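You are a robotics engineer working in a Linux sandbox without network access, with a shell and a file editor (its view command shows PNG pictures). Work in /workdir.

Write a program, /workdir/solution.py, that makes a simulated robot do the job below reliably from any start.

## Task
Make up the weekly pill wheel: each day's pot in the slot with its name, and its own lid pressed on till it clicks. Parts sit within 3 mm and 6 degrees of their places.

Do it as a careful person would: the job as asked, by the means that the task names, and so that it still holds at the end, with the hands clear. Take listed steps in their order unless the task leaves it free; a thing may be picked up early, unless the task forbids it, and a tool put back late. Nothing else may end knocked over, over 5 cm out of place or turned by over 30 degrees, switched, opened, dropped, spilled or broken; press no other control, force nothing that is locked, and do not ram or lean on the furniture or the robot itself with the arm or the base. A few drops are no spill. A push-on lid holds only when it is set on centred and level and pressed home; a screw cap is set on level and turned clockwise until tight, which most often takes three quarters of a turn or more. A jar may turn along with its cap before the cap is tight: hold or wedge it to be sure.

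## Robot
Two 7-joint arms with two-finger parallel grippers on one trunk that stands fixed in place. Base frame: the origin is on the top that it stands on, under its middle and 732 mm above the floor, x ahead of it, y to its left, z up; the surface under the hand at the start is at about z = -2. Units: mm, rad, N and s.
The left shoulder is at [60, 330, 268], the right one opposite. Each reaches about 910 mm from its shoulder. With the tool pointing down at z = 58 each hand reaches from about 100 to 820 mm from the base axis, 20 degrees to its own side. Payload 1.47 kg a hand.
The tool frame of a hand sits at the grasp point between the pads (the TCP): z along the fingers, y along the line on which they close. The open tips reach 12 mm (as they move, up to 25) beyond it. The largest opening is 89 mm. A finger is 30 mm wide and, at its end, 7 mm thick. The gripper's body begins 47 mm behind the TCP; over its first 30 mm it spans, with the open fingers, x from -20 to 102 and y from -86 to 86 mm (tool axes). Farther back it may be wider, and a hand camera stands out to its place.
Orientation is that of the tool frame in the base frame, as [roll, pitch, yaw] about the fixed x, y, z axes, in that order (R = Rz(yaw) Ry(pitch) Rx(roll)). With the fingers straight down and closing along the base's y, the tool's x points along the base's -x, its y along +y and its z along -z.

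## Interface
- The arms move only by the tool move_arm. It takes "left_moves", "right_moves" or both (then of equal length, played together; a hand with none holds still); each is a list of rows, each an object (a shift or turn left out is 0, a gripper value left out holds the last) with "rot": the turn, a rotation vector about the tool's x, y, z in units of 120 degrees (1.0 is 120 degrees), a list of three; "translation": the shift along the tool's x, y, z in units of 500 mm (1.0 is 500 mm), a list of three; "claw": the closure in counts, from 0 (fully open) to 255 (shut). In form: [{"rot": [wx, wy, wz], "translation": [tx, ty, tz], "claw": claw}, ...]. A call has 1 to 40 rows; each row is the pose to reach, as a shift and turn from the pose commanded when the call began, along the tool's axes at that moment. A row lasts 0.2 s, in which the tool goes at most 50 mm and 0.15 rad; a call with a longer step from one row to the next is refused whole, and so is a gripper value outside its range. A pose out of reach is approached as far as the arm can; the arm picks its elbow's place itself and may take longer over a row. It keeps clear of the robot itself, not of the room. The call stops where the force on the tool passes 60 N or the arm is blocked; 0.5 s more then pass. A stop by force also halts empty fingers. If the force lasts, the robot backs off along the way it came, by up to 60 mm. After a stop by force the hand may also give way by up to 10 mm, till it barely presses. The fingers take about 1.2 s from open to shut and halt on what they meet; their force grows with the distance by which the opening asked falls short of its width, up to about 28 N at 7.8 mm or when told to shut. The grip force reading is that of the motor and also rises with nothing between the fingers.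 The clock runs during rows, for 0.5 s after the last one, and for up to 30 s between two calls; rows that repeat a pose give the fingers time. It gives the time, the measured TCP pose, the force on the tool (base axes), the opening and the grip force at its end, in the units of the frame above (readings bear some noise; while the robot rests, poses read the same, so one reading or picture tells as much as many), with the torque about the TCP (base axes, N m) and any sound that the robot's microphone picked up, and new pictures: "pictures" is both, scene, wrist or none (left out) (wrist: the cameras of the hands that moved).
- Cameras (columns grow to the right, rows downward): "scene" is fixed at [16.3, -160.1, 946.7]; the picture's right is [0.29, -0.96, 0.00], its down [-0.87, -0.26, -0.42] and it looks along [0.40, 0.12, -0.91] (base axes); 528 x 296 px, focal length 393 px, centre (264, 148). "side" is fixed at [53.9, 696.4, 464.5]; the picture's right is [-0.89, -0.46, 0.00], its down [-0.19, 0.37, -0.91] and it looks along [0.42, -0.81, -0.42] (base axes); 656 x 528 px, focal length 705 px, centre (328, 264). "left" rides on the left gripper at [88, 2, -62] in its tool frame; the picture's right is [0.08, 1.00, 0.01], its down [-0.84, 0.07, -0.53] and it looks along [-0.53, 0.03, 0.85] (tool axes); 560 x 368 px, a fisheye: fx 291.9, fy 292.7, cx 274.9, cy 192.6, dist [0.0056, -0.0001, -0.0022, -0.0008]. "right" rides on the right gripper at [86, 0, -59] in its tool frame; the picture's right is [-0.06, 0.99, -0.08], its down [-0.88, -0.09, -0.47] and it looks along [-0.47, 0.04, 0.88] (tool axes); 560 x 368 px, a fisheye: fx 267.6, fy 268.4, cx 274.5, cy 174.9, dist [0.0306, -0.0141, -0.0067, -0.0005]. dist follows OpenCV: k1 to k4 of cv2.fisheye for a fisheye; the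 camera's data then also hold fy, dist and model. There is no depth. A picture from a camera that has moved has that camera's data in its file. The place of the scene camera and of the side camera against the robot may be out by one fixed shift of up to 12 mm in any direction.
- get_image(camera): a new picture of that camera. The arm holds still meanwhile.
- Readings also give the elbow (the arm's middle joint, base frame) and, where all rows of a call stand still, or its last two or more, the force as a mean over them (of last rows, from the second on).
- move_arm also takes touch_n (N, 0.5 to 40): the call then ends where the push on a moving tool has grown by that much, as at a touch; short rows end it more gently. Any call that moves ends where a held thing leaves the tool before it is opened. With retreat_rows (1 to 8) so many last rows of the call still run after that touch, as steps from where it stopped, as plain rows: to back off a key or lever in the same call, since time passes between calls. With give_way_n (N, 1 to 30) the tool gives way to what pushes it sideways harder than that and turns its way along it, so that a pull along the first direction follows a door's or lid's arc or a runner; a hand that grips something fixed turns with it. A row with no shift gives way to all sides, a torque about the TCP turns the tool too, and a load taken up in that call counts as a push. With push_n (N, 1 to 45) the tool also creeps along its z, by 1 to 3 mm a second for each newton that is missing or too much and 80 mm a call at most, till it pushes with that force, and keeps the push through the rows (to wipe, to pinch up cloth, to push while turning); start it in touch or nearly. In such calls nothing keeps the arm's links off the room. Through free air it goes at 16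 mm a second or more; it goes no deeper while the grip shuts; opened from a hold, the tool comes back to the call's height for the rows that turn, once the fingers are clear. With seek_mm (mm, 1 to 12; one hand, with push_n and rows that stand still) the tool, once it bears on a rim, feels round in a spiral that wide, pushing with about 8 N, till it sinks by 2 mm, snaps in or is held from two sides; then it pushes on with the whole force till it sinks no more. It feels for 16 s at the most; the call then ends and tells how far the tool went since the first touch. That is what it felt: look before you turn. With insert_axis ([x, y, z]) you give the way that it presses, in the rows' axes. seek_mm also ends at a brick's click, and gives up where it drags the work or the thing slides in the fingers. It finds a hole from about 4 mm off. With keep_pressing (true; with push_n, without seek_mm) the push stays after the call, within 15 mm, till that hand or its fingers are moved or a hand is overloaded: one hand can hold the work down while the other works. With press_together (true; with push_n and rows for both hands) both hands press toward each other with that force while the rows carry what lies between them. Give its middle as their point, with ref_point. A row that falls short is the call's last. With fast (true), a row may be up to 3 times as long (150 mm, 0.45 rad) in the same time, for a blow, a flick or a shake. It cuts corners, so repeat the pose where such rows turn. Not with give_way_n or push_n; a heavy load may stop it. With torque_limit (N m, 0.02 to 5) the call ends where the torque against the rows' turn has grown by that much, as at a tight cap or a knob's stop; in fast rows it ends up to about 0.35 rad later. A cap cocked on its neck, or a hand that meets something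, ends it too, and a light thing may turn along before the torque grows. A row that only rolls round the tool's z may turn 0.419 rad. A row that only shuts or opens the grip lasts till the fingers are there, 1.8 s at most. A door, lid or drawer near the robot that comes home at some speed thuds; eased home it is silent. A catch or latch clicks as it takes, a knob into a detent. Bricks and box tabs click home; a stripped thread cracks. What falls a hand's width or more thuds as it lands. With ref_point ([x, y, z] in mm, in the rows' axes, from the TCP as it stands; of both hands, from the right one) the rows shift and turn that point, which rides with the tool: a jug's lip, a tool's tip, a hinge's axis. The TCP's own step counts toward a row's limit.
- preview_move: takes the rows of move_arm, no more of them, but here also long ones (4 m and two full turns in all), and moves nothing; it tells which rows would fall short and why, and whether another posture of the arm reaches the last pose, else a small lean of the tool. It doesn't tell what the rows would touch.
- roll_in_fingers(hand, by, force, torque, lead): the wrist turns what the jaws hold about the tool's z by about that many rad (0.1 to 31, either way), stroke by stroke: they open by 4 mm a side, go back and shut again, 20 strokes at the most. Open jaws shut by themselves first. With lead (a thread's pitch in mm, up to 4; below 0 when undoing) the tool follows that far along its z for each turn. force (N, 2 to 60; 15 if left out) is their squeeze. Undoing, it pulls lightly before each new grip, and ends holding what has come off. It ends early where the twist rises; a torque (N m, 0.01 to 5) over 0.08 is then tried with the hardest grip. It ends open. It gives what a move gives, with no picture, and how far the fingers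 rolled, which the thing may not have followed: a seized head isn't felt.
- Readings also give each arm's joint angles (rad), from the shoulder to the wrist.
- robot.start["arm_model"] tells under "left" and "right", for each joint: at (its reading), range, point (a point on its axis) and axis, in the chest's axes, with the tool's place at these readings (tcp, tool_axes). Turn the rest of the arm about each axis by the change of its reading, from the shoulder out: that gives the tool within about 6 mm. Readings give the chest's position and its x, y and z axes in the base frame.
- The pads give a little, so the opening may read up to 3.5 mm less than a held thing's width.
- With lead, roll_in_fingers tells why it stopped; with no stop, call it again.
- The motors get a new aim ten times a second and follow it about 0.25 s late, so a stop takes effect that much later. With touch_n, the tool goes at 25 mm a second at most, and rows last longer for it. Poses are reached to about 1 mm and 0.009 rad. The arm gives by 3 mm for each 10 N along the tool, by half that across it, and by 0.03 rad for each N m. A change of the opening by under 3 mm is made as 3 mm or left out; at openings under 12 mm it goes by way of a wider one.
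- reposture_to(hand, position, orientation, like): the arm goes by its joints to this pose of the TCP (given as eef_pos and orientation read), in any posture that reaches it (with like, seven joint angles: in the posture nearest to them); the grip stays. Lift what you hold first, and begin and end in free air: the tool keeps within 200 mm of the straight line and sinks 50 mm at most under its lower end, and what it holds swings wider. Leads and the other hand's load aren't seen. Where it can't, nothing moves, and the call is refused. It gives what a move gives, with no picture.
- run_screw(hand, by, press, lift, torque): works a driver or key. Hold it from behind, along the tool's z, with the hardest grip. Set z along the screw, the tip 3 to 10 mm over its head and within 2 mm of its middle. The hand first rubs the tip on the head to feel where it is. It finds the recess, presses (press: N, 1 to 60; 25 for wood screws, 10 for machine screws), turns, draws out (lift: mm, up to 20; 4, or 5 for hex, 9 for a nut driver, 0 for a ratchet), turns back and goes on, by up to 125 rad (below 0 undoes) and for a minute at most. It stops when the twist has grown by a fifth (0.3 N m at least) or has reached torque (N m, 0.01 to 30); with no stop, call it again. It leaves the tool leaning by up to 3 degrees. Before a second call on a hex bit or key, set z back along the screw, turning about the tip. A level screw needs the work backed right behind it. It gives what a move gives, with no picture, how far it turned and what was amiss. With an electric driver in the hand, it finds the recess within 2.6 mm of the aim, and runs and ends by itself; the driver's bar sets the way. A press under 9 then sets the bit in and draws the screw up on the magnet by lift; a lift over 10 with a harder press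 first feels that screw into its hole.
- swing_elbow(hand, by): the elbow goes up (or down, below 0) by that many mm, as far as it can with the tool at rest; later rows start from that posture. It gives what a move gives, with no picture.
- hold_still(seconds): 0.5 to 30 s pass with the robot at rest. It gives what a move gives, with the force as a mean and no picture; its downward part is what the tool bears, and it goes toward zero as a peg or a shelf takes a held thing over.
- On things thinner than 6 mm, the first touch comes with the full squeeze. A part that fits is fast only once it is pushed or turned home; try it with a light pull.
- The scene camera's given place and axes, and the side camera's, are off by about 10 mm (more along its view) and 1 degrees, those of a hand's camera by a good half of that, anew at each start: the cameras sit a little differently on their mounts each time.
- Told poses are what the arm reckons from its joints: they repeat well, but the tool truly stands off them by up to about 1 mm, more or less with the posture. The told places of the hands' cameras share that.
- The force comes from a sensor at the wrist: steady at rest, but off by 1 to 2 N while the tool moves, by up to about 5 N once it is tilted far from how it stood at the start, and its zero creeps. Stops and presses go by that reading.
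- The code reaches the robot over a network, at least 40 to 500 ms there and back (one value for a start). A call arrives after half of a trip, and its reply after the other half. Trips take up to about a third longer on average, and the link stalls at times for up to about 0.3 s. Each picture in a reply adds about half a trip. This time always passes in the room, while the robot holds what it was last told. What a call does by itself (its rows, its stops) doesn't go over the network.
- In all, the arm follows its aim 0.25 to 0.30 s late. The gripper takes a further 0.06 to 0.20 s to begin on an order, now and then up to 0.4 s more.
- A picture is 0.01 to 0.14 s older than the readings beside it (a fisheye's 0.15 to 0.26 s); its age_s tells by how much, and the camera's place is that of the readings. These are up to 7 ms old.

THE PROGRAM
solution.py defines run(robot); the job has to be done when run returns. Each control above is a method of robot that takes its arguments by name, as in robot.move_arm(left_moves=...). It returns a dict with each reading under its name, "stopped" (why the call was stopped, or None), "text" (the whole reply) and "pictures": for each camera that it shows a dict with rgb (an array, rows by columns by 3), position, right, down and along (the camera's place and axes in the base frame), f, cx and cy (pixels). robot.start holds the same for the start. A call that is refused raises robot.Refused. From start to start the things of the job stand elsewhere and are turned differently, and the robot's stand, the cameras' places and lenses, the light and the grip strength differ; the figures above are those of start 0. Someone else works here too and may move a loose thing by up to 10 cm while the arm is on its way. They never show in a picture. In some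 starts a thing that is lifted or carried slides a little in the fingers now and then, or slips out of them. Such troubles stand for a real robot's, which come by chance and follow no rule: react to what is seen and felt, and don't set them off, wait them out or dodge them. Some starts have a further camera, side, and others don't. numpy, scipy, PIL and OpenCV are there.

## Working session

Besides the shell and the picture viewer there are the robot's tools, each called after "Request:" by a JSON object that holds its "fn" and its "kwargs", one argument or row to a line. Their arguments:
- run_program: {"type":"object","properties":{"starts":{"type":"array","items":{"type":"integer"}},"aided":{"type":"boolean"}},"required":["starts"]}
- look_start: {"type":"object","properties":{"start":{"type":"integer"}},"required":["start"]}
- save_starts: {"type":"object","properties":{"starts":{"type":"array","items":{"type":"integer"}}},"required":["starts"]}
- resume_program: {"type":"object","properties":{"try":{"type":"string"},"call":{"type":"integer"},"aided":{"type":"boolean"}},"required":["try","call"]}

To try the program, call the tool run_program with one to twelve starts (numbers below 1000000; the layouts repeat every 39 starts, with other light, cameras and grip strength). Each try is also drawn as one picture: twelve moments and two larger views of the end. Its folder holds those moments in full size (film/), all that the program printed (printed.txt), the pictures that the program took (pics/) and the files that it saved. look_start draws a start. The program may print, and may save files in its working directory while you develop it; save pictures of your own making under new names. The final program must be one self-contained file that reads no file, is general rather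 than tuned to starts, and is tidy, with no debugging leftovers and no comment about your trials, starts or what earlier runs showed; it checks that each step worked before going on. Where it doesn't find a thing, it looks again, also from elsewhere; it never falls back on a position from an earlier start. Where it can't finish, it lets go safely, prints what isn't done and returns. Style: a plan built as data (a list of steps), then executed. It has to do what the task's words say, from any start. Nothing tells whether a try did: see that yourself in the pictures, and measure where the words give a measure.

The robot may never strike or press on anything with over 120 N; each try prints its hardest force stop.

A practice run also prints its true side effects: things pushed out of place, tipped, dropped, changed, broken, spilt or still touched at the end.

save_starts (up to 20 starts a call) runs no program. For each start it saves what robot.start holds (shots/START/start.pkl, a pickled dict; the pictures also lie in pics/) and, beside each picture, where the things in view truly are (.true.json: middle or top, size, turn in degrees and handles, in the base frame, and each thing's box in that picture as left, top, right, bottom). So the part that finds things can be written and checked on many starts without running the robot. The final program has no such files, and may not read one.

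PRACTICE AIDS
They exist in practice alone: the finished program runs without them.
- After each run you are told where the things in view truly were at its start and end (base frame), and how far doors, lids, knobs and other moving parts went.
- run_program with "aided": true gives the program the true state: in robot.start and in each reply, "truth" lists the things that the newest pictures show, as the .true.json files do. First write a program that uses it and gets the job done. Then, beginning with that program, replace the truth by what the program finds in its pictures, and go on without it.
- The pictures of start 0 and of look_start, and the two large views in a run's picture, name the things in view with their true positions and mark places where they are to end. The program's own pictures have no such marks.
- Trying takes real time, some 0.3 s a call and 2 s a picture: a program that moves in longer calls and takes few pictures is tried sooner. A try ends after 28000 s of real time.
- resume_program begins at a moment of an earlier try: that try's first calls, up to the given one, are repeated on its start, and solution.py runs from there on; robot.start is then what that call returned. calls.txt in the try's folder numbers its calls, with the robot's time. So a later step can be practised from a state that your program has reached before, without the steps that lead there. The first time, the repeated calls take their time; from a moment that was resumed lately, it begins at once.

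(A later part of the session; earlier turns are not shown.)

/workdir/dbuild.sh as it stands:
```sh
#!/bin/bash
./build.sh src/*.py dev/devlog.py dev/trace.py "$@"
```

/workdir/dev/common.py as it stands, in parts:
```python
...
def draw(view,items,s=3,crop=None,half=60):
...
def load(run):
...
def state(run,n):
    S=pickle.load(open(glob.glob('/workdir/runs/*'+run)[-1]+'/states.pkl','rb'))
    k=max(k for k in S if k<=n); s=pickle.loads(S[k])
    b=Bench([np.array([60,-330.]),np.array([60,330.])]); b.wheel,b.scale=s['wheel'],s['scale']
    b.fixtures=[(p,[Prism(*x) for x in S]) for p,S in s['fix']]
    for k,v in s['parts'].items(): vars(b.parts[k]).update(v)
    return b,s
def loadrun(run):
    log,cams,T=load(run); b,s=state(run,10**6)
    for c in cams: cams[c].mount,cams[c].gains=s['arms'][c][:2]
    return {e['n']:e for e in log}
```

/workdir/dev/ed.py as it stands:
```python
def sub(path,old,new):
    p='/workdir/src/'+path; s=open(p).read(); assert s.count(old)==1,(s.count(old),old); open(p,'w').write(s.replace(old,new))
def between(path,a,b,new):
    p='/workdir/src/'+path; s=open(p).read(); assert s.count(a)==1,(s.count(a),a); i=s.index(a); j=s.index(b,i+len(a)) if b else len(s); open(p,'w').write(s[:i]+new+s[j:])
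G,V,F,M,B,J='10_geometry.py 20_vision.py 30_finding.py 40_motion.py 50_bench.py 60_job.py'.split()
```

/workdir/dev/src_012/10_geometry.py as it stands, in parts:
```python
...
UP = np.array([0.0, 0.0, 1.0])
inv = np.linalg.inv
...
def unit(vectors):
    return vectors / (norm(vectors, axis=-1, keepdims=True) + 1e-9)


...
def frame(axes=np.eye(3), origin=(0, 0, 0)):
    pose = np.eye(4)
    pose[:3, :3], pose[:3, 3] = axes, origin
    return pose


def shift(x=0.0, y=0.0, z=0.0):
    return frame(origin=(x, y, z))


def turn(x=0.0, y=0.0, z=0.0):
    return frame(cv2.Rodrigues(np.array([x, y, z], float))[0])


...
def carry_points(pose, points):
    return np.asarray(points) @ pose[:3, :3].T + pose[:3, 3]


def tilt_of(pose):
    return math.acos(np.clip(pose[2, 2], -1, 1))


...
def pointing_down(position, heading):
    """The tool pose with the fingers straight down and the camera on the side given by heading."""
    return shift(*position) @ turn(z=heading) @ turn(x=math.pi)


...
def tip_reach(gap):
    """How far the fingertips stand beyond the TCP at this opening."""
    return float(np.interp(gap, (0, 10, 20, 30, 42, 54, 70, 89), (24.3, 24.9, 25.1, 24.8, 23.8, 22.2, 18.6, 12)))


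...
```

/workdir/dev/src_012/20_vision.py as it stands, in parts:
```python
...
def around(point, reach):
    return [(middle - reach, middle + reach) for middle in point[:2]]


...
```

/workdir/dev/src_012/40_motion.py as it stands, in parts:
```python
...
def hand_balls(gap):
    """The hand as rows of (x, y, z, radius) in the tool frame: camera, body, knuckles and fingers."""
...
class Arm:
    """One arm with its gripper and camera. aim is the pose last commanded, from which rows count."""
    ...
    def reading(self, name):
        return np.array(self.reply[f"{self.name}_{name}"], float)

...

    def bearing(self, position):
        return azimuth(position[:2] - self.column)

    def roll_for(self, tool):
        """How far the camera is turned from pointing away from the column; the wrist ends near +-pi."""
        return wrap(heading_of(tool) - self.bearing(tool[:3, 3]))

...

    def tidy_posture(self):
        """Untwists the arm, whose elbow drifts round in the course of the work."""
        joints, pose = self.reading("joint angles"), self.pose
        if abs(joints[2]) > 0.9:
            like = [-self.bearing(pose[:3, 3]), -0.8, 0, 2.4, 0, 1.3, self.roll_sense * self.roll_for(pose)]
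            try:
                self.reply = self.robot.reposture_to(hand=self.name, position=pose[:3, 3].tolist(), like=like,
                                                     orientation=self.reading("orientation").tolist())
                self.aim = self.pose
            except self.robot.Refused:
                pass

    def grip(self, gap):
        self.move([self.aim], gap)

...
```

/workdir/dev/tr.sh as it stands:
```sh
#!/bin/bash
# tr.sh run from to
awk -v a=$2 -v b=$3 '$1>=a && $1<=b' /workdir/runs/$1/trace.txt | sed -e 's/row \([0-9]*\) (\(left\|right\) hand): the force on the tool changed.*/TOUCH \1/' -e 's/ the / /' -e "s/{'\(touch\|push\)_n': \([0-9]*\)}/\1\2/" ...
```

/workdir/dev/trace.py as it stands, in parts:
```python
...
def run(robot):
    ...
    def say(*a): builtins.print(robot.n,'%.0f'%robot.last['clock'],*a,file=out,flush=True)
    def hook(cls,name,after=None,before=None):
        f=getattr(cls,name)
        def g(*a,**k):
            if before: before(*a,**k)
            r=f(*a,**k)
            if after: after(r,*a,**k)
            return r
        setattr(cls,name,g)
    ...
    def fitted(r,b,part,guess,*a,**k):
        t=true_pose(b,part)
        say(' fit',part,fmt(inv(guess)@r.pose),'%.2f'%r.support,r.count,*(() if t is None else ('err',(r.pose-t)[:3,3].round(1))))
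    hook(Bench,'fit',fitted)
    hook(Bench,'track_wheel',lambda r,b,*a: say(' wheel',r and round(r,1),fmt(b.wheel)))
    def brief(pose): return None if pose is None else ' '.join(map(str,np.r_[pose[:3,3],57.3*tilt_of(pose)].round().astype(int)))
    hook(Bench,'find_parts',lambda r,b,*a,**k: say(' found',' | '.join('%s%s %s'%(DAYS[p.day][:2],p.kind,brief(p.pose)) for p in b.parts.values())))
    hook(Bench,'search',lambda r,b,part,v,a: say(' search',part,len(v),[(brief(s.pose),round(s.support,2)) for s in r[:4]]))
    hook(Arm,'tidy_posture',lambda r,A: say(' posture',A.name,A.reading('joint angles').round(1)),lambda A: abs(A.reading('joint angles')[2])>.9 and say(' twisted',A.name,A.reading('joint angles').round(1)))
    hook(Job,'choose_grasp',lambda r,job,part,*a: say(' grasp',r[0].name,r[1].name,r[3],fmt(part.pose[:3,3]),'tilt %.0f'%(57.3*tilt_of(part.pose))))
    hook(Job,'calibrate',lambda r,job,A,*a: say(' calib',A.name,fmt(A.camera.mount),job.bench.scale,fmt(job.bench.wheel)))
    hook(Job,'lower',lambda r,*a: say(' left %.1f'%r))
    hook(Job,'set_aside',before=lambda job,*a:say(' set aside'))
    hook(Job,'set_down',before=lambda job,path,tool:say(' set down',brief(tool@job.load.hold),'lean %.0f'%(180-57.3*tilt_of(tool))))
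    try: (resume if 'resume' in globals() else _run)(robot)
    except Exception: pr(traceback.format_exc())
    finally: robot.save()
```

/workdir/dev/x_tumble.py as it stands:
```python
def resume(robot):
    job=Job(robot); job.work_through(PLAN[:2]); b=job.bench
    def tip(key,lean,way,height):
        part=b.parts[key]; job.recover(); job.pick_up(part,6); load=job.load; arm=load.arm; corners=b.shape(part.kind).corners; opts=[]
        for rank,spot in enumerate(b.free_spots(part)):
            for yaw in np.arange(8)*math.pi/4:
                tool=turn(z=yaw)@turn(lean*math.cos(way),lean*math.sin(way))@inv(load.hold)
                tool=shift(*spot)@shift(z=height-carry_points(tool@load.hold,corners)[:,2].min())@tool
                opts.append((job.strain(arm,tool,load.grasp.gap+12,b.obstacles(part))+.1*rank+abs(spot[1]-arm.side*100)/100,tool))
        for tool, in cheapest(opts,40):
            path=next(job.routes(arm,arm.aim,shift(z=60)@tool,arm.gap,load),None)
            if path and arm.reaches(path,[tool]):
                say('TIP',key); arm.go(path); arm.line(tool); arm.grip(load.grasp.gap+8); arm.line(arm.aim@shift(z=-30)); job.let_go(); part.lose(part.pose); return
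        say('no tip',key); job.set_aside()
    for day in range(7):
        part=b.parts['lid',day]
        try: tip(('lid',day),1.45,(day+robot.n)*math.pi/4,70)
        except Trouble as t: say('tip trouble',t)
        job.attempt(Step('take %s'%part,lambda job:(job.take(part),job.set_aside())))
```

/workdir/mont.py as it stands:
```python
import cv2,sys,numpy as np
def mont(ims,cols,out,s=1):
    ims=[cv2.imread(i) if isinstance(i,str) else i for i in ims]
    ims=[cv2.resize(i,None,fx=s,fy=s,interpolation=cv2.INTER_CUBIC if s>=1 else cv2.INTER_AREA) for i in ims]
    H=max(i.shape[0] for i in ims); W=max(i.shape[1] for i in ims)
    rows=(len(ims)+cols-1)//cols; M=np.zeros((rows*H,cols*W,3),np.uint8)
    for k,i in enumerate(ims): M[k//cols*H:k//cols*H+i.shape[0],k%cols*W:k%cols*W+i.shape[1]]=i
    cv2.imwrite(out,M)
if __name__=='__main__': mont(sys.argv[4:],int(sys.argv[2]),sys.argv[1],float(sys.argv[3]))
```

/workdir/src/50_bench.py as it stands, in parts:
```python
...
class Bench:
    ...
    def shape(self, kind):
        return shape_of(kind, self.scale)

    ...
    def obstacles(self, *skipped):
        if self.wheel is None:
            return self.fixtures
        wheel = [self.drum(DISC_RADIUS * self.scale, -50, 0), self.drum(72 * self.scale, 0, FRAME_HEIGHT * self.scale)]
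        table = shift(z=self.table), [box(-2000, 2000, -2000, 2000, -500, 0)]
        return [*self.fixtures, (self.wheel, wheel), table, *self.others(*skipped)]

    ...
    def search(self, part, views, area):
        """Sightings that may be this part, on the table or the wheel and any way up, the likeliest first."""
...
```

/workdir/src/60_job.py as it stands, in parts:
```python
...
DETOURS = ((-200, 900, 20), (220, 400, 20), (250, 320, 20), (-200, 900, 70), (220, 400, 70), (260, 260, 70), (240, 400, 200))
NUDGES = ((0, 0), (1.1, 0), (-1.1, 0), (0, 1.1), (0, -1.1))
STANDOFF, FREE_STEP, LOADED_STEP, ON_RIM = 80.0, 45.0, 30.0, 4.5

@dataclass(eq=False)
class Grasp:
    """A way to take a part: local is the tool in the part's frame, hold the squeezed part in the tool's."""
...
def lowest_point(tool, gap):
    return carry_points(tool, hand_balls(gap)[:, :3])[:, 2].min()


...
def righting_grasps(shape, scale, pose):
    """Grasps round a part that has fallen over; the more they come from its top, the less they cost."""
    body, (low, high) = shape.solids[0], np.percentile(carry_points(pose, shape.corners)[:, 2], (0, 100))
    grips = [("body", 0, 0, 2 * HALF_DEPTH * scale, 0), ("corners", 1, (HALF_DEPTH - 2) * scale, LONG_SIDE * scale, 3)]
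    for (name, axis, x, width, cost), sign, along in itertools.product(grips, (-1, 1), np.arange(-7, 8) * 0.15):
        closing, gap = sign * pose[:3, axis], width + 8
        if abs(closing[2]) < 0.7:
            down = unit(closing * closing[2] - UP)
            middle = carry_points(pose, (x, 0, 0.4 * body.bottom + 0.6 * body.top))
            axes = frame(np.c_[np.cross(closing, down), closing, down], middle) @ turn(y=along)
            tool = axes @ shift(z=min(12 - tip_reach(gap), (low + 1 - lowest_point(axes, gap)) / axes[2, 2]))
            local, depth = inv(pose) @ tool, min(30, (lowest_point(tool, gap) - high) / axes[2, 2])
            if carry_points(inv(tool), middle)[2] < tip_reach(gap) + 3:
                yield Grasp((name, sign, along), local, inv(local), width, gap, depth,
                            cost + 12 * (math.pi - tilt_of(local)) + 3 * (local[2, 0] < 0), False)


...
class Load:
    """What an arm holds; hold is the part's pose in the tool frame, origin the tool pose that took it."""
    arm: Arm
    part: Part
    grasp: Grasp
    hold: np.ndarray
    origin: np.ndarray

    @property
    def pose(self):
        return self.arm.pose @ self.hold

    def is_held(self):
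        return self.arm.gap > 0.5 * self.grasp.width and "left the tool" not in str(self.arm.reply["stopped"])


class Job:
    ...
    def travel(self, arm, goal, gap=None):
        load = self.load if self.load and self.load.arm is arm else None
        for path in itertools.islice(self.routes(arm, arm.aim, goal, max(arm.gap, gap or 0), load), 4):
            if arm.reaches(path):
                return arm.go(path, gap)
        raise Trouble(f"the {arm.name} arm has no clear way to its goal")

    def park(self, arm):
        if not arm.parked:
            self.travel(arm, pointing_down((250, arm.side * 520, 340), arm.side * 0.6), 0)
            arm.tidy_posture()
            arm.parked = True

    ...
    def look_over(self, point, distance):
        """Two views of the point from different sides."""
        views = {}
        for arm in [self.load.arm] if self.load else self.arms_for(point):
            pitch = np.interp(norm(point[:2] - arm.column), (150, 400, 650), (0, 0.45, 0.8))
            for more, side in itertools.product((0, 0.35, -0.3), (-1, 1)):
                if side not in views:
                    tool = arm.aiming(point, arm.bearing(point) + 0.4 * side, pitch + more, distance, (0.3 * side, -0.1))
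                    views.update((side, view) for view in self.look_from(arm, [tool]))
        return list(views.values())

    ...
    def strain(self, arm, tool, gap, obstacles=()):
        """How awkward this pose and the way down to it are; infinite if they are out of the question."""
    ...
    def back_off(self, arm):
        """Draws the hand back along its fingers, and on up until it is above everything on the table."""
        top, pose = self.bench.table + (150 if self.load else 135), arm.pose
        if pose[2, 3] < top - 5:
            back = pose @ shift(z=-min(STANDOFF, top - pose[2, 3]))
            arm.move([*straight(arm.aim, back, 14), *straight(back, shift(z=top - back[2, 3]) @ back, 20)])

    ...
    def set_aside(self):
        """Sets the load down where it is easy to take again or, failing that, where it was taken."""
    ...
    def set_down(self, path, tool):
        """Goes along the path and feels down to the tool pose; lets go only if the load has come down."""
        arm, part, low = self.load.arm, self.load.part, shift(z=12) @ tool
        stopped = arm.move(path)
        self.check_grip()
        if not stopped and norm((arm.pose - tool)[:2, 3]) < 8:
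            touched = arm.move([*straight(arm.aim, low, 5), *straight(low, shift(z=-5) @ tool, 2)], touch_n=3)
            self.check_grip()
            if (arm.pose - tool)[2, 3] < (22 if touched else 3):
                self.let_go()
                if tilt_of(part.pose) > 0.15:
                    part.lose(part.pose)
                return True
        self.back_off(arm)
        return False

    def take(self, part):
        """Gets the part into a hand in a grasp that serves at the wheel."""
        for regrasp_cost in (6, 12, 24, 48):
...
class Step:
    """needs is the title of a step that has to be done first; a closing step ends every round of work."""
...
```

```bash
cd /workdir && grep -E "posture|twisted" runs/014_start99/trace.txt | grep left | cut -c1-110; dev/tr.sh 014_start99 281 281 400; dev/tr.sh 014_start99 368 368 400;  dev/tr.sh 014_start99 144 144 400; cat > dev/t18.py <<'E'
from common import *
L=loadrun('014_start99')
for n,e in L.items():
    if e['cam']=='left' and 170<n<300: print(n,np.round(e['last']['left_joint angles'],1),np.round(e['last']['left_eef_pos']),np.round(e['last']['left_elbow']))
E
cd dev; python3 t18.py
```

```text
6 9  posture left [-0.6 -0.7 -0.1  2.3 -0.1  1.5 -0.1]
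40 54  posture left [-0.3 -0.8 -0.3  2.3 -0.2  1.6  0.1]
144 236  noreach l left hand would fall short: row 13, 14, 15, 16 (row 13: joint 6, 7 at its end (1 is at the 
152 252  twisted left [ 0.9 -0.8 -0.9  2.   2.5 -1.7 -2.4]
153 258  posture left [-0.8 -0.7 -0.   2.3 -0.   1.5 -0.2]
183 312  noreach l left hand would fall short: row 1, 2, 3, 4 (row 1: the arm would meet the robot's body; sho
184 312  noreach l left hand would fall short: row 2, 3, 4, 5 (row 2: the arm would meet the robot's body; sho
185 312  noreach l left hand would fall short: row 5, 6 (row 5: the arm would meet the robot's body; short by 
186 312  noreach l left hand would fall short: row 6, 7, 8 (row 6: the arm would meet the robot's body; short 
192 323  twisted left [-2.2  0.8  2.2  2.   2.5 -1.7 -2.4]
193 330  posture left [-0.8 -0.7  0.   2.3  0.   1.5 -0.2]
206 350  noreach l left hand would fall short: row 1, 2, 3 (row 1: the arm would meet the robot's body; short 
207 350  noreach l left hand would fall short: row 1, 2, 3, 4 (row 1: the arm would meet the robot's body; sho
208 350  noreach l left hand would fall short: row 4, 5, 6 (row 4: the arm would meet the robot's body; short 
209 350  noreach l left hand would fall short: row 6, 7, 8 (row 6: the arm would meet the robot's body; short 
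214 359  twisted left [-2.2  0.8  2.2  2.   2.5 -1.7 -2.4]
215 359  posture left [-2.2  0.8  2.2  2.   2.5 -1.7 -2.4]
230 386  twisted left [ 0.9 -0.8 -1.   2.   2.5 -1.6 -2.4]
231 386  posture left [ 0.9 -0.8 -1.   2.   2.5 -1.6 -2.4]
262 428  twisted left [ 1.  -0.8 -0.9  2.   2.5 -1.7 -2.4]
263 428  posture left [ 1.  -0.8 -0.9  2.   2.5 -1.7 -2.4]
281 449  noreach l left hand would fall short: row 14, 15, 16, 17, 18, 19, 20 (row 14: joint 6, 7 at its end (
292 462  noreach l left hand would fall short: row 17, 18, 19, 20, 21 (row 17: the arm is stretched; short by 
293 462  noreach l left hand would fall short: row 19, 20, 21, 22, 23, 24, 25, 26 (row 19: joint 7 at its end 
300 479  twisted left [-2.2  0.8  2.2  2.   2.5 -1.7 -2.4]
301 479  posture left [-2.2  0.8  2.2  2.   2.5 -1.7 -2.4]
281 449  noreach l left hand would fall short: row 14, 15, 16, 17, 18, 19, 20 (row 14: joint 6, 7 at its end (1 is at shoulder); short by 30.0 mm and 0.14 rad; another posture of the ar
368 587  noreach l left hand would fall short: row 9, 10, 11, 12, 13, 14, 15, 16, 17, 18, 19, 20 (row 9: joint 6, 7 at its end (1 is at shoulder); short by 49.0 mm and 0.227 rad; anothe
144 236  noreach l left hand would fall short: row 13, 14, 15, 16 (row 13: joint 6, 7 at its end (1 is at shoulder); short by 1.0 mm and 0.07 rad; another posture of the arm reaches the
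174 [ 0.5 -1.   0.9  2.9  1.3  0.9 -1.2] [104. -15. 171.] [-151.  406.  464.]
177 [ 0.3 -1.1  1.1  2.9  1.2  0.8 -0.5] [186.   3. 168.] [-195.  366.  417.]
180 [-0.2 -0.6  1.6  2.5  1.9  0.8 -1.9] [ 127. -137.   95.] [-102.  235.  499.]
189 [-1.7 -0.4  3.1  1.8  2.9 -0.6 -2.5] [ 185. -155.  112.] [ 79. 163. 514.]
197 [ 0.3 -0.4  1.2  2.6  1.6  0.5 -1.7] [ 116. -117.  155.] [-51. 312. 544.]
200 [ 0.1 -0.6  1.5  2.6  1.5  0.2 -0.6] [ 176. -107.  154.] [-117.  290.  504.]
203 [-0.3 -0.5  1.7  2.5  1.9  0.6 -1.9] [ 128. -137.   94.] [-63. 238. 523.]
212 [-1.7 -0.4  3.1  1.8  2.9 -0.6 -2.5] [ 184. -156.  111.] [ 79. 163. 514.]
219 [-0.2  0.5  1.8  2.4  2.1 -0.3 -2.6] [ 116. -118.  156.] [191. 301. 534.]
222 [-0.3 -0.2  1.8  2.3  2.5 -0.2 -1.9] [ 176. -109.  153.] [ -7. 258. 549.]
225 [-0.9 -0.1  2.4  2.5  1.9  0.3 -2.1] [ 128. -137.   93.] [ 42. 247. 553.]
228 [-0.6 -0.5  2.1  2.2  2.9 -0.1 -2.2] [ 169. -132.   92.] [-38. 204. 519.]
234 [ 3.  -0.5 -1.3  2.4  2.1 -0.3 -2.5] [ 116. -118.  156.] [191. 302. 534.]
237 [ 2.9  0.2 -1.3  2.3  2.4 -0.2 -1.8] [ 176. -109.  153.] [ -9. 259. 549.]
240 [ 2.2  0.1 -0.7  2.5  1.9  0.3 -2.1] [ 129. -136.   96.] [ 46. 250. 554.]
243 [ 2.5  0.4 -1.   2.2  2.9 -0.1 -2.2] [ 171. -132.   94.] [-35. 205. 521.]
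251 [ 1.7 -0.2 -0.1  2.6  1.4  0.1 -1.6] [ 116. -118.  156.] [ 67. 325. 566.]
254 [ 0.2 -0.3  1.4  2.7  0.6 -0.1  0. ] [ 176. -109.  153.] [-38. 297. 547.]
257 [ 0.5  0.3  0.6  2.6 -0.9 -0.4  0.2] [ 128. -137.   92.] [152. 244. 538.]
260 [ 2.1  0.3 -0.5  2.6  0.9 -0.4 -0.2] [ 170. -132.   90.] [ 14. 212. 537.]
266 [ 3.  -0.5 -1.3  2.4  2.1 -0.3 -2.5] [ 115. -118.  155.] [188. 301. 535.]
269 [ 2.9  0.3 -1.3  2.3  2.5 -0.2 -1.9] [ 176. -108.  153.] [-11. 259. 548.]
272 [ 2.1  0.1 -0.7  2.5  1.9  0.2 -2.1] [ 128. -134.   99.] [ 51. 254. 556.]
275 [ 2.5  0.4 -1.   2.2  2.9 -0.1 -2.2] [ 170. -130.   97.] [-35. 208. 522.]
284 [ 0.9  0.2  0.3  2.2  3.1 -0.8 -0.7] [196.  45. 117.] [111. 247. 549.]
286 [ 0.9  0.3  0.3  2.3  3.  -0.6 -0.6] [195.  46.  62.] [126. 223. 538.]
290 [ 0.7  0.2  0.5  2.2  3.  -0.8 -0.6] [196.  44. 118.] [121. 249. 548.]
```

```bash
cd /workdir && grep -i "reposture" runs/014_start99/calls.txt | cut -c1-420 | head -5; cat > dev/t18.py <<'E'
from common import *
import sys
for r in sorted(glob.glob('/workdir/runs/%s_*'%sys.argv[1])):
    log=pickle.load(open(r+'/log.pkl','rb'))
    J=[(round(e['last'][e['cam']+'_joint angles'][5],2),e['n'],round(e['last'][e['cam']+'_joint angles'][4],1)) for e in log if e['cam'] in ('left','right')]
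    print(r[-8:],sorted(J)[:5],max(abs(j[2]) for j in J))
E
cd dev; python3 t18.py 012
```

```text
153 258.1 s reposture_to
171 294.1 s reposture_to
193 330.5 s reposture_to
start103 [(0.35, 67, 0.2), (0.43, 61, 0.0), (0.48, 1241, -0.0), (0.52, 15, 0.2), (0.52, 1163, -0.4)] 1.4
start105 [(0.33, 368, -0.8), (0.36, 365, -1.0), (0.53, 32, -0.0), (0.53, 229, -0.1), (0.53, 284, 0.1)] 1.5
start110 [(-1.51, 443, -1.9), (-1.43, 435, -2.0), (-1.42, 427, -2.0), (-1.37, 437, -1.9), (-1.36, 416, -2.3)] 2.9
_start78 [(-0.07, 226, -0.7), (0.23, 223, -1.5), (0.29, 231, 0.2), (0.38, 229, 0.2), (0.39, 235, -0.2)] 1.5
_start89 [(0.5, 326, 0.8), (0.52, 332, 0.8), (0.54, 272, 0.2), (0.55, 15, 0.2), (0.55, 18, 0.2)] 1.3
_start91 [(0.46, 391, -0.3), (0.47, 397, -0.3), (0.48, 394, -0.4), (0.48, 400, -0.4), (0.52, 322, -0.1)] 1.4
_start92 [(0.5, 30, 0.1), (0.52, 33, 0.0), (0.52, 253, 0.0), (0.54, 27, -0.0), (0.55, 13, -0.1)] 1.5
_start93 [(0.31, 411, 0.7), (0.38, 408, 0.9), (0.48, 31, -0.0), (0.52, 34, -0.1), (0.53, 28, -0.2)] 1.1
_start95 [(0.27, 339, -0.1), (0.29, 342, -0.2), (0.52, 269, -0.1), (0.52, 285, 0.0), (0.54, 253, 0.0)] 1.3
_start96 [(0.51, 117, -0.4), (0.53, 114, -0.4), (0.54, 31, 0.2), (0.54, 34, 0.2), (0.56, 28, 0.0)] 1.2
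_start97 [(0.25, 333, -0.5), (0.25, 339, -0.5), (0.26, 330, -0.7), (0.26, 336, -0.7), (0.52, 13, -0.1)] 1.4
_start98 [(0.18, 115, -1.0), (0.28, 339, -0.7), (0.34, 118, -1.2), (0.37, 342, -0.9), (0.54, 31, 0.3)] 1.5
```

```bash
cd /workdir && grep -n "reposture" runs/014_start99/calls.txt | head -20; sed -n 212,218p runs/014_start99/calls.txt; cat > solution.py <<'E'
import numpy as np, math
def run(robot):
    r=robot.start; print(r['left_joint angles'], r['left_eef_pos'], r['left_orientation'])
    for pos,ori in ((r['left_eef_pos'],r['left_orientation']),):
      for dyaw in (0,-0.6,0.6,-1.2,1.2,2,-2):
        for p in (pos,[330,450,340],[250,520,420],[360,330,400]):
            b=math.atan2(p[1]-330,p[0]-60); o=[ori[0],ori[1],ori[2]+dyaw]
            try:
                q=robot.reposture_to(hand='left',position=list(p),orientation=o,like=[-b,-0.8,0,2.4,0,1.3,o[2]-b]); print('ok',dyaw,p,q['left_joint angles']); return
            except robot.Refused as e: print(dyaw,p,str(e)[:300])
E
```

```text
153:153 258.1 s reposture_to
171:171 294.1 s reposture_to
193:193 330.5 s reposture_to
212 351.8 s get_image
213 355.0 s preview_move
214 359.4 s move_arm
215 359.7 s preview_move
216 364.9 s move_arm
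217 365.9 s move_arm
218 366.0 s get_image
```

Request:
{"fn": "resume_program", "kwargs": {
  "try": "014_start99",
  "call": 214
}}

```text
start 99: the program ran to its end; ended at 368 s after 4 calls; force stops 0; side effects: none; picture: runs/015_start99/film.png
truly, at the start (base frame, mm): pill wheel base middle [346.0, -80.0, 13.0], turned -104.0 degrees; monday pot middle [459.0, 231.0, 18.0], turned -95.0 degrees; tuesday pot middle [249.0, 211.0, 18.0], turned -74.0 degrees; wednesday pot middle [366.0, 64.0, 18.0], turned 9.0 degrees; thursday pot middle [393.0, 214.0, 18.0], turned 9.0 degrees; friday pot middle [356.0, -401.0, 18.0], turned 69.0 degrees; saturday pot middle [310.0, -267.0, 18.0], turned 90.0 degrees; sunday pot middle [405.0, -219.0, 18.0], turned -15.0 degrees; monday lid middle [322.0, 224.0, 14.0], turned 107.0 degrees; tuesday lid middle [434.0, 65.0, 14.0], turned 67.0 degrees; wednesday lid middle [305.0, -429.0, 9.0], turned -150.0 degrees; thursday lid middle [197.0, 51.0, 14.0], turned 161.0 degrees; friday lid middle [215.0, -245.0, 14.0], turned 76.0 degrees; saturday lid middle [199.0, -348.0, 13.0], turned -170.0 degrees; sunday lid middle [470.0, -395.0, 14.0], turned -80.0 degrees; grey lid board middle [346.0, -312.0, 0.0], turned -89.0 degrees
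truly, at the end (base frame, mm): pill wheel base middle [346.0, -80.0, 13.0], turned -104.0 degrees; monday pot middle [459.0, 231.0, 18.0], turned -95.0 degrees; tuesday pot middle [249.0, 211.0, 18.0], turned -74.0 degrees; wednesday pot middle [366.0, 64.0, 18.0], turned 9.0 degrees; thursday pot middle [393.0, 214.0, 18.0], turned 9.0 degrees; friday pot middle [356.0, -401.0, 18.0], turned 69.0 degrees; saturday pot middle [310.0, -267.0, 18.0], turned 90.0 degrees; sunday pot middle [405.0, -219.0, 18.0], turned -15.0 degrees; monday lid middle [289.0, 132.0, 14.0], turned -104.0 degrees; tuesday lid middle [456.0, 112.0, 14.0], turned -155.0 degrees; wednesday lid middle [168.0, -226.0, 7.0], turned 158.0 degrees; thursday lid middle [197.0, 51.0, 14.0], turned 161.0 degrees; friday lid middle [215.0, -245.0, 14.0], turned 76.0 degrees; saturday lid middle [199.0, -348.0, 13.0], turned -170.0 degrees; sunday lid middle [470.0, -395.0, 14.0], turned -80.0 degrees; filter cap middle [282.0, -576.0, 16.0], turned -104.0 degrees
[-2.178, 0.782, 2.187, 1.995, 2.527, -1.655, -2.423] [252.3, 519.5, 340.9] [-3.138, 0.004, 0.599]
0 [252.3, 519.5, 340.9] it found no way there; nothing moved
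0 [330, 450, 340] it found no way there; nothing moved
0 [250, 520, 420] it found no way there; nothing moved
ok 0 [360, 330, 400] [-0.019, -0.555, 0.01, 2.051, 0.009, 1.651, 0.592]
```

```bash
cd /workdir/dev && cat > e4.py <<'E'
from ed import *
between(M,'    def tidy_posture(self):','    def grip(self','''    def straighten_at(self, pose):
        """Goes to the pose in the plain elbow-up posture; tells whether there was a way."""
        like = [-self.bearing(pose[:3, 3]), -0.8, 0, 2.4, 0, 1.3, self.roll_sense * self.roll_for(pose)]
        angles = Rotation.from_matrix(pose[:3, :3]).as_euler("xyz")
        try:
            self.reply = self.robot.reposture_to(hand=self.name, position=pose[:3, 3].tolist(),
                                                 orientation=angles.tolist(), like=like)
        except self.robot.Refused:
            return False
        self.aim = self.pose
        return True

''')
sub(M,'''    def bearing(self, position):''','''    @property
    def contortion(self):
        """How far the upper arm or forearm has rolled round, as they do in the course of the work."""
        return abs(self.reading("joint angles")[[2, 4]]).max()

    def bearing(self, position):''')
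sub(J,'''            self.travel(arm, pointing_down((250, arm.side * 520, 340), arm.side * 0.6), 0)
            arm.tidy_posture()
''','''            rests = [pointing_down((x, arm.side * y, z), arm.side * 0.6) for x, y, z in RESTS]
            self.travel(arm, rests[0], 0)
            if arm.contortion > 0.9 and any(map(arm.straighten_at, rests)):
                self.travel(arm, rests[0])
''')
sub(J,'NUDGES = ','RESTS = ((250, 520, 340), (360, 330, 400), (420, 400, 450), (310, 300, 450), (430, 300, 370))\nNUDGES = ')
sub(J,'''                self.back_off(arm)

    def attempt''','''                self.back_off(arm)
                if arm.contortion > 1.8 and not self.load:
                    self.park(arm)

    def attempt''')
sub(J,'(150, 400, 650), (0, 0.45, 0.8))','(150, 400, 650), (0, 0.35, 0.55))')
sub(J,'itertools.product((0, 0.35, -0.3), (-1, 1))','itertools.product((0, -0.3, 0.3), (-1, 1))')
between(J,'    for (name, axis, x, width, cost), sign, along in','@dataclass\nclass Load','''    leans = itertools.product((0, -0.2, 0.2), np.arange(-7, 8) * 0.15)
    for (name, axis, x, width, cost), sign, (across, along) in itertools.product(grips, (-1, 1), leans):
        closing, gap = sign * pose[:3, axis], width + 8 + 20 * abs(across)
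        if abs(closing[2]) < 0.75:
            down = unit(closing * closing[2] - UP)
            middle = carry_points(pose, (x, 0, 0.4 * body.bottom + 0.6 * body.top))
            axes = frame(np.c_[np.cross(closing, down), closing, down], middle) @ turn(y=along) @ turn(x=across)
            tool = axes @ shift(z=min(12 - tip_reach(gap), (low + 1 - lowest_point(axes, gap)) / axes[2, 2]))
            local, depth = inv(pose) @ tool, min(30, (lowest_point(tool, gap) - high) / axes[2, 2])
            cost += 12 * (math.pi - tilt_of(local)) + 3 * (local[2, 0] < 0) + 60 * abs(across)
            if carry_points(inv(tool), middle)[2] < tip_reach(gap) + 3:
                yield Grasp((name, sign, across, along), local, inv(local), width, gap, depth, cost, False)


''')
E
python3 e4.py
python3 - <<'E'
p='/workdir/dev/trace.py'; s=open(p).read()
i=s.index("    hook(Arm,'tidy_posture'"); j=s.index("\n",i)
s=s[:i]+"    hook(Arm,'straighten_at',lambda r,A,p: say(' posture',A.name,r,A.reading('joint angles').round(1)),lambda A,p: say(' twisted',A.name,A.reading('joint angles').round(1)))"+s[j:]
open(p,'w').write(s)
p='/workdir/dev/x_tumble.py'; s=open(p).read()
i=s.index("    for day in range(7)")
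s=s[:i]+'''    for day in range(7):
        part=b.parts['lid',day]
        try: tip(('lid',day),1.55,(0,4,1,5,3,7,2)[day]*math.pi/4,70)
        except Trouble as t: say('tip trouble',t)
        job.attempt(Step('take %s'%part,lambda job:(job.take(part),job.set_aside())))
'''
s=s.replace("abs(spot[1]-arm.side*100)/100","abs(spot[1]-arm.side*100)/100+abs(spot[0]-400)/20")
open(p,'w').write(s)
E
cd .. && ./dbuild.sh dev/x_tumble.py
```

```text
(no output)
```

Request:
{"fn": "run_program", "kwargs": {
  "starts": [99,100],
  "aided": true
}}

```text
start 99: the program ran to its end; ended at 544 s after 337 calls; force stops 0; side effects: none; picture: runs/016_start99/film.png
truly, at the start (base frame, mm): pill wheel base middle [346.0, -80.0, 13.0], turned -104.0 degrees; monday pot middle [459.0, 231.0, 18.0], turned -95.0 degrees; tuesday pot middle [249.0, 211.0, 18.0], turned -74.0 degrees; wednesday pot middle [366.0, 64.0, 18.0], turned 9.0 degrees; thursday pot middle [393.0, 214.0, 18.0], turned 9.0 degrees; friday pot middle [356.0, -401.0, 18.0], turned 69.0 degrees; saturday pot middle [310.0, -267.0, 18.0], turned 90.0 degrees; sunday pot middle [405.0, -219.0, 18.0], turned -15.0 degrees; monday lid middle [322.0, 224.0, 14.0], turned 107.0 degrees; tuesday lid middle [434.0, 65.0, 14.0], turned 67.0 degrees; wednesday lid middle [305.0, -429.0, 9.0], turned -150.0 degrees; thursday lid middle [197.0, 51.0, 14.0], turned 161.0 degrees; friday lid middle [215.0, -245.0, 14.0], turned 76.0 degrees; saturday lid middle [199.0, -348.0, 13.0], turned -170.0 degrees; sunday lid middle [470.0, -395.0, 14.0], turned -80.0 degrees; grey lid board middle [346.0, -312.0, 0.0], turned -89.0 degrees
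truly, at the end (base frame, mm): pill wheel base middle [346.0, -80.0, 13.0], turned -104.0 degrees; monday pot middle [459.0, 231.0, 18.0], turned -95.0 degrees; tuesday pot middle [249.0, 211.0, 18.0], turned -74.0 degrees; wednesday pot middle [366.0, 64.0, 18.0], turned 9.0 degrees; thursday pot middle [393.0, 214.0, 18.0], turned 9.0 degrees; friday pot middle [356.0, -401.0, 18.0], turned 69.0 degrees; saturday pot middle [310.0, -267.0, 18.0], turned 90.0 degrees; sunday pot middle [405.0, -219.0, 18.0], turned -15.0 degrees; monday lid middle [298.0, 100.0, 14.0], turned -104.0 degrees; tuesday lid middle [477.0, -4.0, 7.0], turned -155.0 degrees; wednesday lid middle [168.0, -129.0, 7.0], turned 153.0 degrees; thursday lid middle [235.0, 109.0, 14.0], turned 147.0 degrees; friday lid middle [477.0, -157.0, 7.0], turned 95.0 degrees; saturday lid middle [201.0, -41.0, 7.0], turned -91.0 degrees; sunday lid middle [240.0, -185.0, 7.0], turned -52.0 degrees; grey lid board middle [346.0, -312.0, 0.0], turned -89.0 degrees

start 100: the program ran to its end; ended at 900 s after 502 calls; force stops 0; side effects: pw tue lid was dropped, not set down; picture: runs/016_start100/film.png
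truly, at the start (base frame, mm): pill wheel base middle [338.0, 8.0, 10.0], turned -76.0 degrees; monday pot middle [344.0, 286.0, 15.0], turned -72.0 degrees; tuesday pot middle [235.0, 171.0, 15.0], turned -71.0 degrees; wednesday pot middle [363.0, 356.0, 13.0], turned -3.0 degrees; thursday pot middle [296.0, 179.0, 15.0], turned -75.0 degrees; friday pot middle [104.0, 220.0, 9.0], turned -71.0 degrees; saturday pot middle [392.0, 153.0, 15.0], turned -77.0 degrees; sunday pot middle [363.0, -113.0, 15.0], turned 162.0 degrees; monday lid middle [488.0, -241.0, 11.0], turned 29.0 degrees; tuesday lid middle [412.0, -279.0, 11.0], turned 82.0 degrees; wednesday lid middle [299.0, -120.0, 11.0], turned 147.0 degrees; thursday lid middle [436.0, -106.0, 11.0], turned 106.0 degrees; friday lid middle [356.0, -285.0, 11.0], turned -33.0 degrees; saturday lid middle [252.0, -323.0, 11.0], turned -134.0 degrees; sunday lid middle [264.0, 303.0, 11.0], turned -170.0 degrees; grey lid board middle [362.0, -212.0, -3.0], turned -83.0 degrees
truly, at the end (base frame, mm): pill wheel base middle [338.0, 8.0, 10.0], turned -76.0 degrees; monday pot middle [344.0, 286.0, 15.0], turned -72.0 degrees; tuesday pot middle [235.0, 171.0, 15.0], turned -71.0 degrees; wednesday pot middle [363.0, 356.0, 13.0], turned -3.0 degrees; thursday pot middle [296.0, 179.0, 15.0], turned -75.0 degrees; friday pot middle [104.0, 220.0, 9.0], turned -71.0 degrees; saturday pot middle [392.0, 153.0, 15.0], turned -77.0 degrees; sunday pot middle [363.0, -112.0, 15.0], turned 163.0 degrees; monday lid middle [384.0, -254.0, 10.0], turned -140.0 degrees; tuesday lid middle [439.0, -149.0, 10.0], turned -64.0 degrees; wednesday lid middle [396.0, -205.0, 11.0], turned 136.0 degrees; thursday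 lid middle [178.0, -85.0, 4.0], turned 130.0 degrees; friday lid middle [396.0, -117.0, 14.0], turned 54.0 degrees; saturday lid middle [281.0, -203.0, 11.0], turned 27.0 degrees; sunday lid middle [149.0, 118.0, 4.0], turned -25.0 degrees; white pot board middle [320.0, 233.0, -3.0], turned -82.0 degrees
106 Trying to take the Monday lid: the Monday lid is out of reach
120 Trying to take the Monday lid: the Monday lid is out of reach
134 Trying to take the Monday lid: the Monday lid is out of reach
148 Trying to take the Monday lid: the Monday lid is out of reach
162 Trying to take the Monday lid: the Monday lid is out of reach
176 Trying to take the Monday lid: the Monday lid is out of reach
205 Trying to take the Tuesday lid: the Tuesday lid is out of reach
219 Trying to take the Tuesday lid: the Tuesday lid is out of reach
233 Trying to take the Tuesday lid: the Tuesday lid is out of reach
247 Trying to take the Tuesday lid: the Tuesday lid is out of reach
261 Trying to take the Tuesday lid: the Tuesday lid is out of reach
275 Trying to take the Tuesday lid: the Tuesday lid is out of reach
374 Trying to take the Friday lid: the Friday lid is out of reach
388 Trying to take the Friday lid: the Friday lid is out of reach
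402 Trying to take the Friday lid: the Friday lid is out of reach
416 Trying to take the Friday lid: the Friday lid is out of reach
430 Trying to take the Friday lid: the Friday lid is out of reach
444 Trying to take the Friday lid: the Friday lid is out of reach
```

```bash
cd /workdir && for s in 99 100; do grep -E "PRINT|grasp.*False|set down.*lean [1-9]|search|TIP|tip|posture" runs/016_start$s/trace.txt | awk '$1>=70' | sed 's/np.float64//g; s/ the / /' | cut -c1-110; done
```

```text
87 141 TIP ('lid', 0)
101 166  search Monday lid 2 [('409 111 11 0', (0.62))]
124 199 TIP ('lid', 1)
136 216  search Tuesday lid 2 [('400 107 8 1', (0.6))]
153 257  posture left True [-0.8 -0.7 -0.   2.3 -0.   1.5 -0.2]
164 269 TIP ('lid', 2)
179 289  search Wednesday lid 2 [('393 -294 10 1', (0.64))]
204 330 no tip ('lid', 3)
235 379 TIP ('lid', 4)
248 398  search Friday lid 2 [('385 -297 8 4', (0.48))]
254 404  search Friday lid 2 [('385 -297 10 2', (0.49))]
269 429  grasp right ('ends', 1, 0, -0.6) False [199.38 -347.64 7.95] tilt 16
276 440 no tip ('lid', 5)
278 440  set down 216 -5 2 0 lean 34
305 491 TIP ('lid', 6)
317 512  search Sunday lid 2 [('391 -281 10 2', (0.52))]
323 519  search Sunday lid 2 [('391 -281 10 1', (0.46))]
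83 151 TIP ('lid', 0)
95 177  search Monday lid 2 [('386 -256 13 138', (0.56)), ('283 -41 39 119', (0.37))]
101 189  search Monday lid 2 [('387 -256 13 137', (0.57))]
104 197  posture right True [ 0.2 -0.9 -0.6  2.3 -0.4  1.7  0.4]
106 199 PRINT Trying to take Monday lid: the Monday lid is out of reach
112 204  search Monday lid 2 [('386 -257 12 137', (0.59))]
118 215  search Monday lid 2 [('387 -256 13 137', (0.57))]
120 220 PRINT Trying to take Monday lid: the Monday lid is out of reach
126 226  search Monday lid 2 [('387 -256 13 137', (0.58))]
132 236  search Monday lid 2 [('387 -257 14 137', (0.56))]
134 241 PRINT Trying to take Monday lid: the Monday lid is out of reach
140 246  search Monday lid 2 [('387 -257 13 137', (0.57))]
146 258  search Monday lid 2 [('387 -257 13 138', (0.56))]
148 263 PRINT Trying to take Monday lid: the Monday lid is out of reach
154 269  search Monday lid 2 [('387 -256 13 138', (0.56))]
160 280  search Monday lid 2 [('387 -256 13 138', (0.58))]
162 285 PRINT Trying to take Monday lid: the Monday lid is out of reach
168 290  search Monday lid 2 [('387 -257 13 137', (0.55))]
174 302  search Monday lid 2 [('387 -257 13 137', (0.59))]
176 307 PRINT Trying to take Monday lid: the Monday lid is out of reach
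185 320 TIP ('lid', 1)
197 343  search Tuesday lid 2 [('441 -148 13 138', (0.55)), ('384 -254 5 4', (0.47)), ('402 -35 22 2', (0.32))
203 357  search Tuesday lid 2 [('441 -148 14 138', (0.54))]
205 364 PRINT Trying to take Tuesday lid: the Tuesday lid is out of reach
211 370  search Tuesday lid 2 [('386 -256 14 137', (0.51)), ('441 -148 14 138', (0.5)), ('306 34 23 3', (0.48)
217 389  search Tuesday lid 2 [('387 -256 14 141', (0.5))]
219 395 PRINT Trying to take Tuesday lid: the Tuesday lid is out of reach
225 400  search Tuesday lid 2 [('442 -148 14 138', (0.57)), ('387 -257 14 139', (0.51)), ('557 -101 6 5', (0.3
231 412  search Tuesday lid 2 [('441 -148 13 138', (0.54))]
233 418 PRINT Trying to take Tuesday lid: the Tuesday lid is out of reach
239 424  search Tuesday lid 2 [('441 -148 13 139', (0.52)), ('386 -257 13 137', (0.52)), ('306 35 23 3', (0.48
245 440  search Tuesday lid 2 [('441 -148 14 138', (0.54))]
247 447 PRINT Trying to take Tuesday lid: the Tuesday lid is out of reach
253 453  search Tuesday lid 2 [('441 -148 14 138', (0.53)), ('386 -256 14 137', (0.52)), ('306 35 23 3', (0.48
259 470  search Tuesday lid 2 [('441 -148 14 137', (0.54))]
261 477 PRINT Trying to take Tuesday lid: the Tuesday lid is out of reach
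267 483  search Tuesday lid 2 [('441 -148 15 137', (0.51)), ('386 -256 15 137', (0.48)), ('306 35 23 3', (0.48
273 499  search Tuesday lid 2 [('441 -148 14 137', (0.54))]
275 506 PRINT Trying to take Tuesday lid: the Tuesday lid is out of reach
284 519 TIP ('lid', 2)
296 540  search Wednesday lid 2 [('371 -199 6 1', (0.66))]
319 582 TIP ('lid', 3)
322 592 tip trouble right arm fell short of its goal
352 644 TIP ('lid', 4)
366 668  search Friday lid 2 [('398 -121 16 112', (0.54))]
372 676  search Friday lid 2 [('398 -121 16 112', (0.56))]
374 682 PRINT Trying to take Friday lid: the Friday lid is out of reach
380 688  search Friday lid 2 [('398 -121 16 112', (0.56))]
386 696  search Friday lid 2 [('398 -121 15 112', (0.57))]
388 702 PRINT Trying to take Friday lid: the Friday lid is out of reach
394 708  search Friday lid 2 [('398 -121 16 112', (0.56))]
400 716  search Friday lid 2 [('398 -121 16 112', (0.55))]
402 722 PRINT Trying to take Friday lid: the Friday lid is out of reach
408 729  search Friday lid 2 [('398 -121 15 112', (0.57))]
414 738  search Friday lid 2 [('398 -121 16 112', (0.55))]
416 744 PRINT Trying to take Friday lid: the Friday lid is out of reach
422 750  search Friday lid 2 [('398 -121 15 112', (0.55))]
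428 758  search Friday lid 2 [('398 -121 16 112', (0.55))]
430 764 PRINT Trying to take Friday lid: the Friday lid is out of reach
436 770  search Friday lid 2 [('398 -121 15 112', (0.57))]
442 778  search Friday lid 2 [('398 -121 16 112', (0.56))]
444 784 PRINT Trying to take Friday lid: the Friday lid is out of reach
452 798 no tip ('lid', 5)
482 855 no tip ('lid', 6)
```

```bash
cd /workdir/dev && cat > t19.py <<'E'
from common import *
class FA:
    def __init__(s,y): s.column=np.array([60.,y]); s.calibrated=True; s.parked=False; s.name='right' if y<0 else 'left'; s.side=np.sign(y)
    bearing=Arm.bearing; roll_for=Arm.roll_for; wrist_radius=Arm.wrist_radius
L=loadrun('016_start100'); ims=[]
for n,ns,day,pl in ((106,(98,101),0,(387,-256,13)),(374,(369,372),4,(398,-121,16))):
    b,s=state('016_start100',n); job=Job.__new__(Job); job.bench=b; job.arms=[FA(-330),FA(330)]
    P=b.parts['lid',day]; V=[L[k]['view'] for k in ns]; seen=b.search(P,V,around(pl,70))[0]; sh=b.shape('lid')
    ims+=[draw(v,[(sh,seen.pose)],3,seen.pose[:3,3],55) for v in V]
    print('table',b.table,carry_points(seen.pose,sh.corners)[:,2].min(),seen.pose[2,:3])
    for g in righting_grasps(sh,b.scale,seen.pose):
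        if g.name[2]==0:
            tool=seen.pose@g.local; balls=hand_balls(g.gap)
            print(g.name[:2],'%.2f cost %.1f phi %.0f'%(g.name[3],g.cost,180-57.3*tilt_of(g.local)),[round(job.strain(a,tool,g.gap,b.obstacles(P)),1) for a in job.arms],[round(job.strain(a,tool,g.gap),1) for a in job.arms],'low %.1f'%lowest_point(tool,g.gap))
cv2.imwrite('/workdir/v/a.png',np.hstack(ims))
E
OMP_NUM_THREADS=1 python3 t19.py | sed 's/np.float64//g'
```

```text
table -5.94396361544468 -0.5967239360383552 [-0.6761322  -0.01329174 -0.73666042]
('corners', -1) -0.15 cost 30.0 phi 129 [inf, inf] [(0.6), (6.4)] low 0.4
('corners', -1) 0.00 cost 31.8 phi 137 [inf, inf] [0.0, (6.6)] low 0.4
('corners', -1) 0.15 cost 33.6 phi 146 [inf, inf] [0.0, inf] low 0.4
('corners', 1) -0.15 cost 36.6 phi 146 [inf, inf] [(0.6), inf] low 0.4
('corners', 1) 0.00 cost 34.8 phi 137 [inf, inf] [0.0, (4.6)] low 0.4
('corners', 1) 0.15 cost 33.0 phi 129 [inf, inf] [0.0, (3.8)] low 0.4
table -5.94396361544468 -0.17513400046950878 [ 0.39087556  0.83965314 -0.3770927 ]
('body', -1) -0.45 cost 18.5 phi 88 [inf, inf] [(1.7), (2.9)] low 0.8
('body', -1) -0.30 cost 20.3 phi 97 [inf, inf] [(1.0), (2.0)] low 0.8
('body', -1) -0.15 cost 22.1 phi 106 [inf, inf] [(0.2), (1.4)] low 0.8
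('body', -1) 0.00 cost 23.9 phi 114 [inf, inf] [0.0, (1.7)] low 0.8
('body', -1) 0.15 cost 25.7 phi 123 [inf, inf] [0.0, (2.3)] low 0.8
('body', -1) 0.30 cost 27.5 phi 131 [inf, inf] [0.0, (2.8)] low 0.8
('body', -1) 0.45 cost 29.3 phi 140 [inf, inf] [0.0, inf] low 0.8
('body', 1) -0.45 cost 32.3 phi 140 [inf, inf] [(1.7), inf] low 0.8
('body', 1) -0.30 cost 30.5 phi 131 [inf, inf] [(1.0), (3.1)] low 0.8
('body', 1) -0.15 cost 28.7 phi 123 [inf, inf] [(0.2), (1.7)] low 0.8
('body', 1) 0.00 cost 26.9 phi 114 [inf, inf] [0.0, (0.9)] low 0.8
('body', 1) 0.15 cost 25.1 phi 106 [inf, inf] [0.0, (0.2)] low 0.8
('body', 1) 0.30 cost 23.3 phi 97 [inf, inf] [0.0, 0.0] low 0.8
('body', 1) 0.45 cost 21.5 phi 88 [inf, inf] [0.0, 0.0] low 0.8
```

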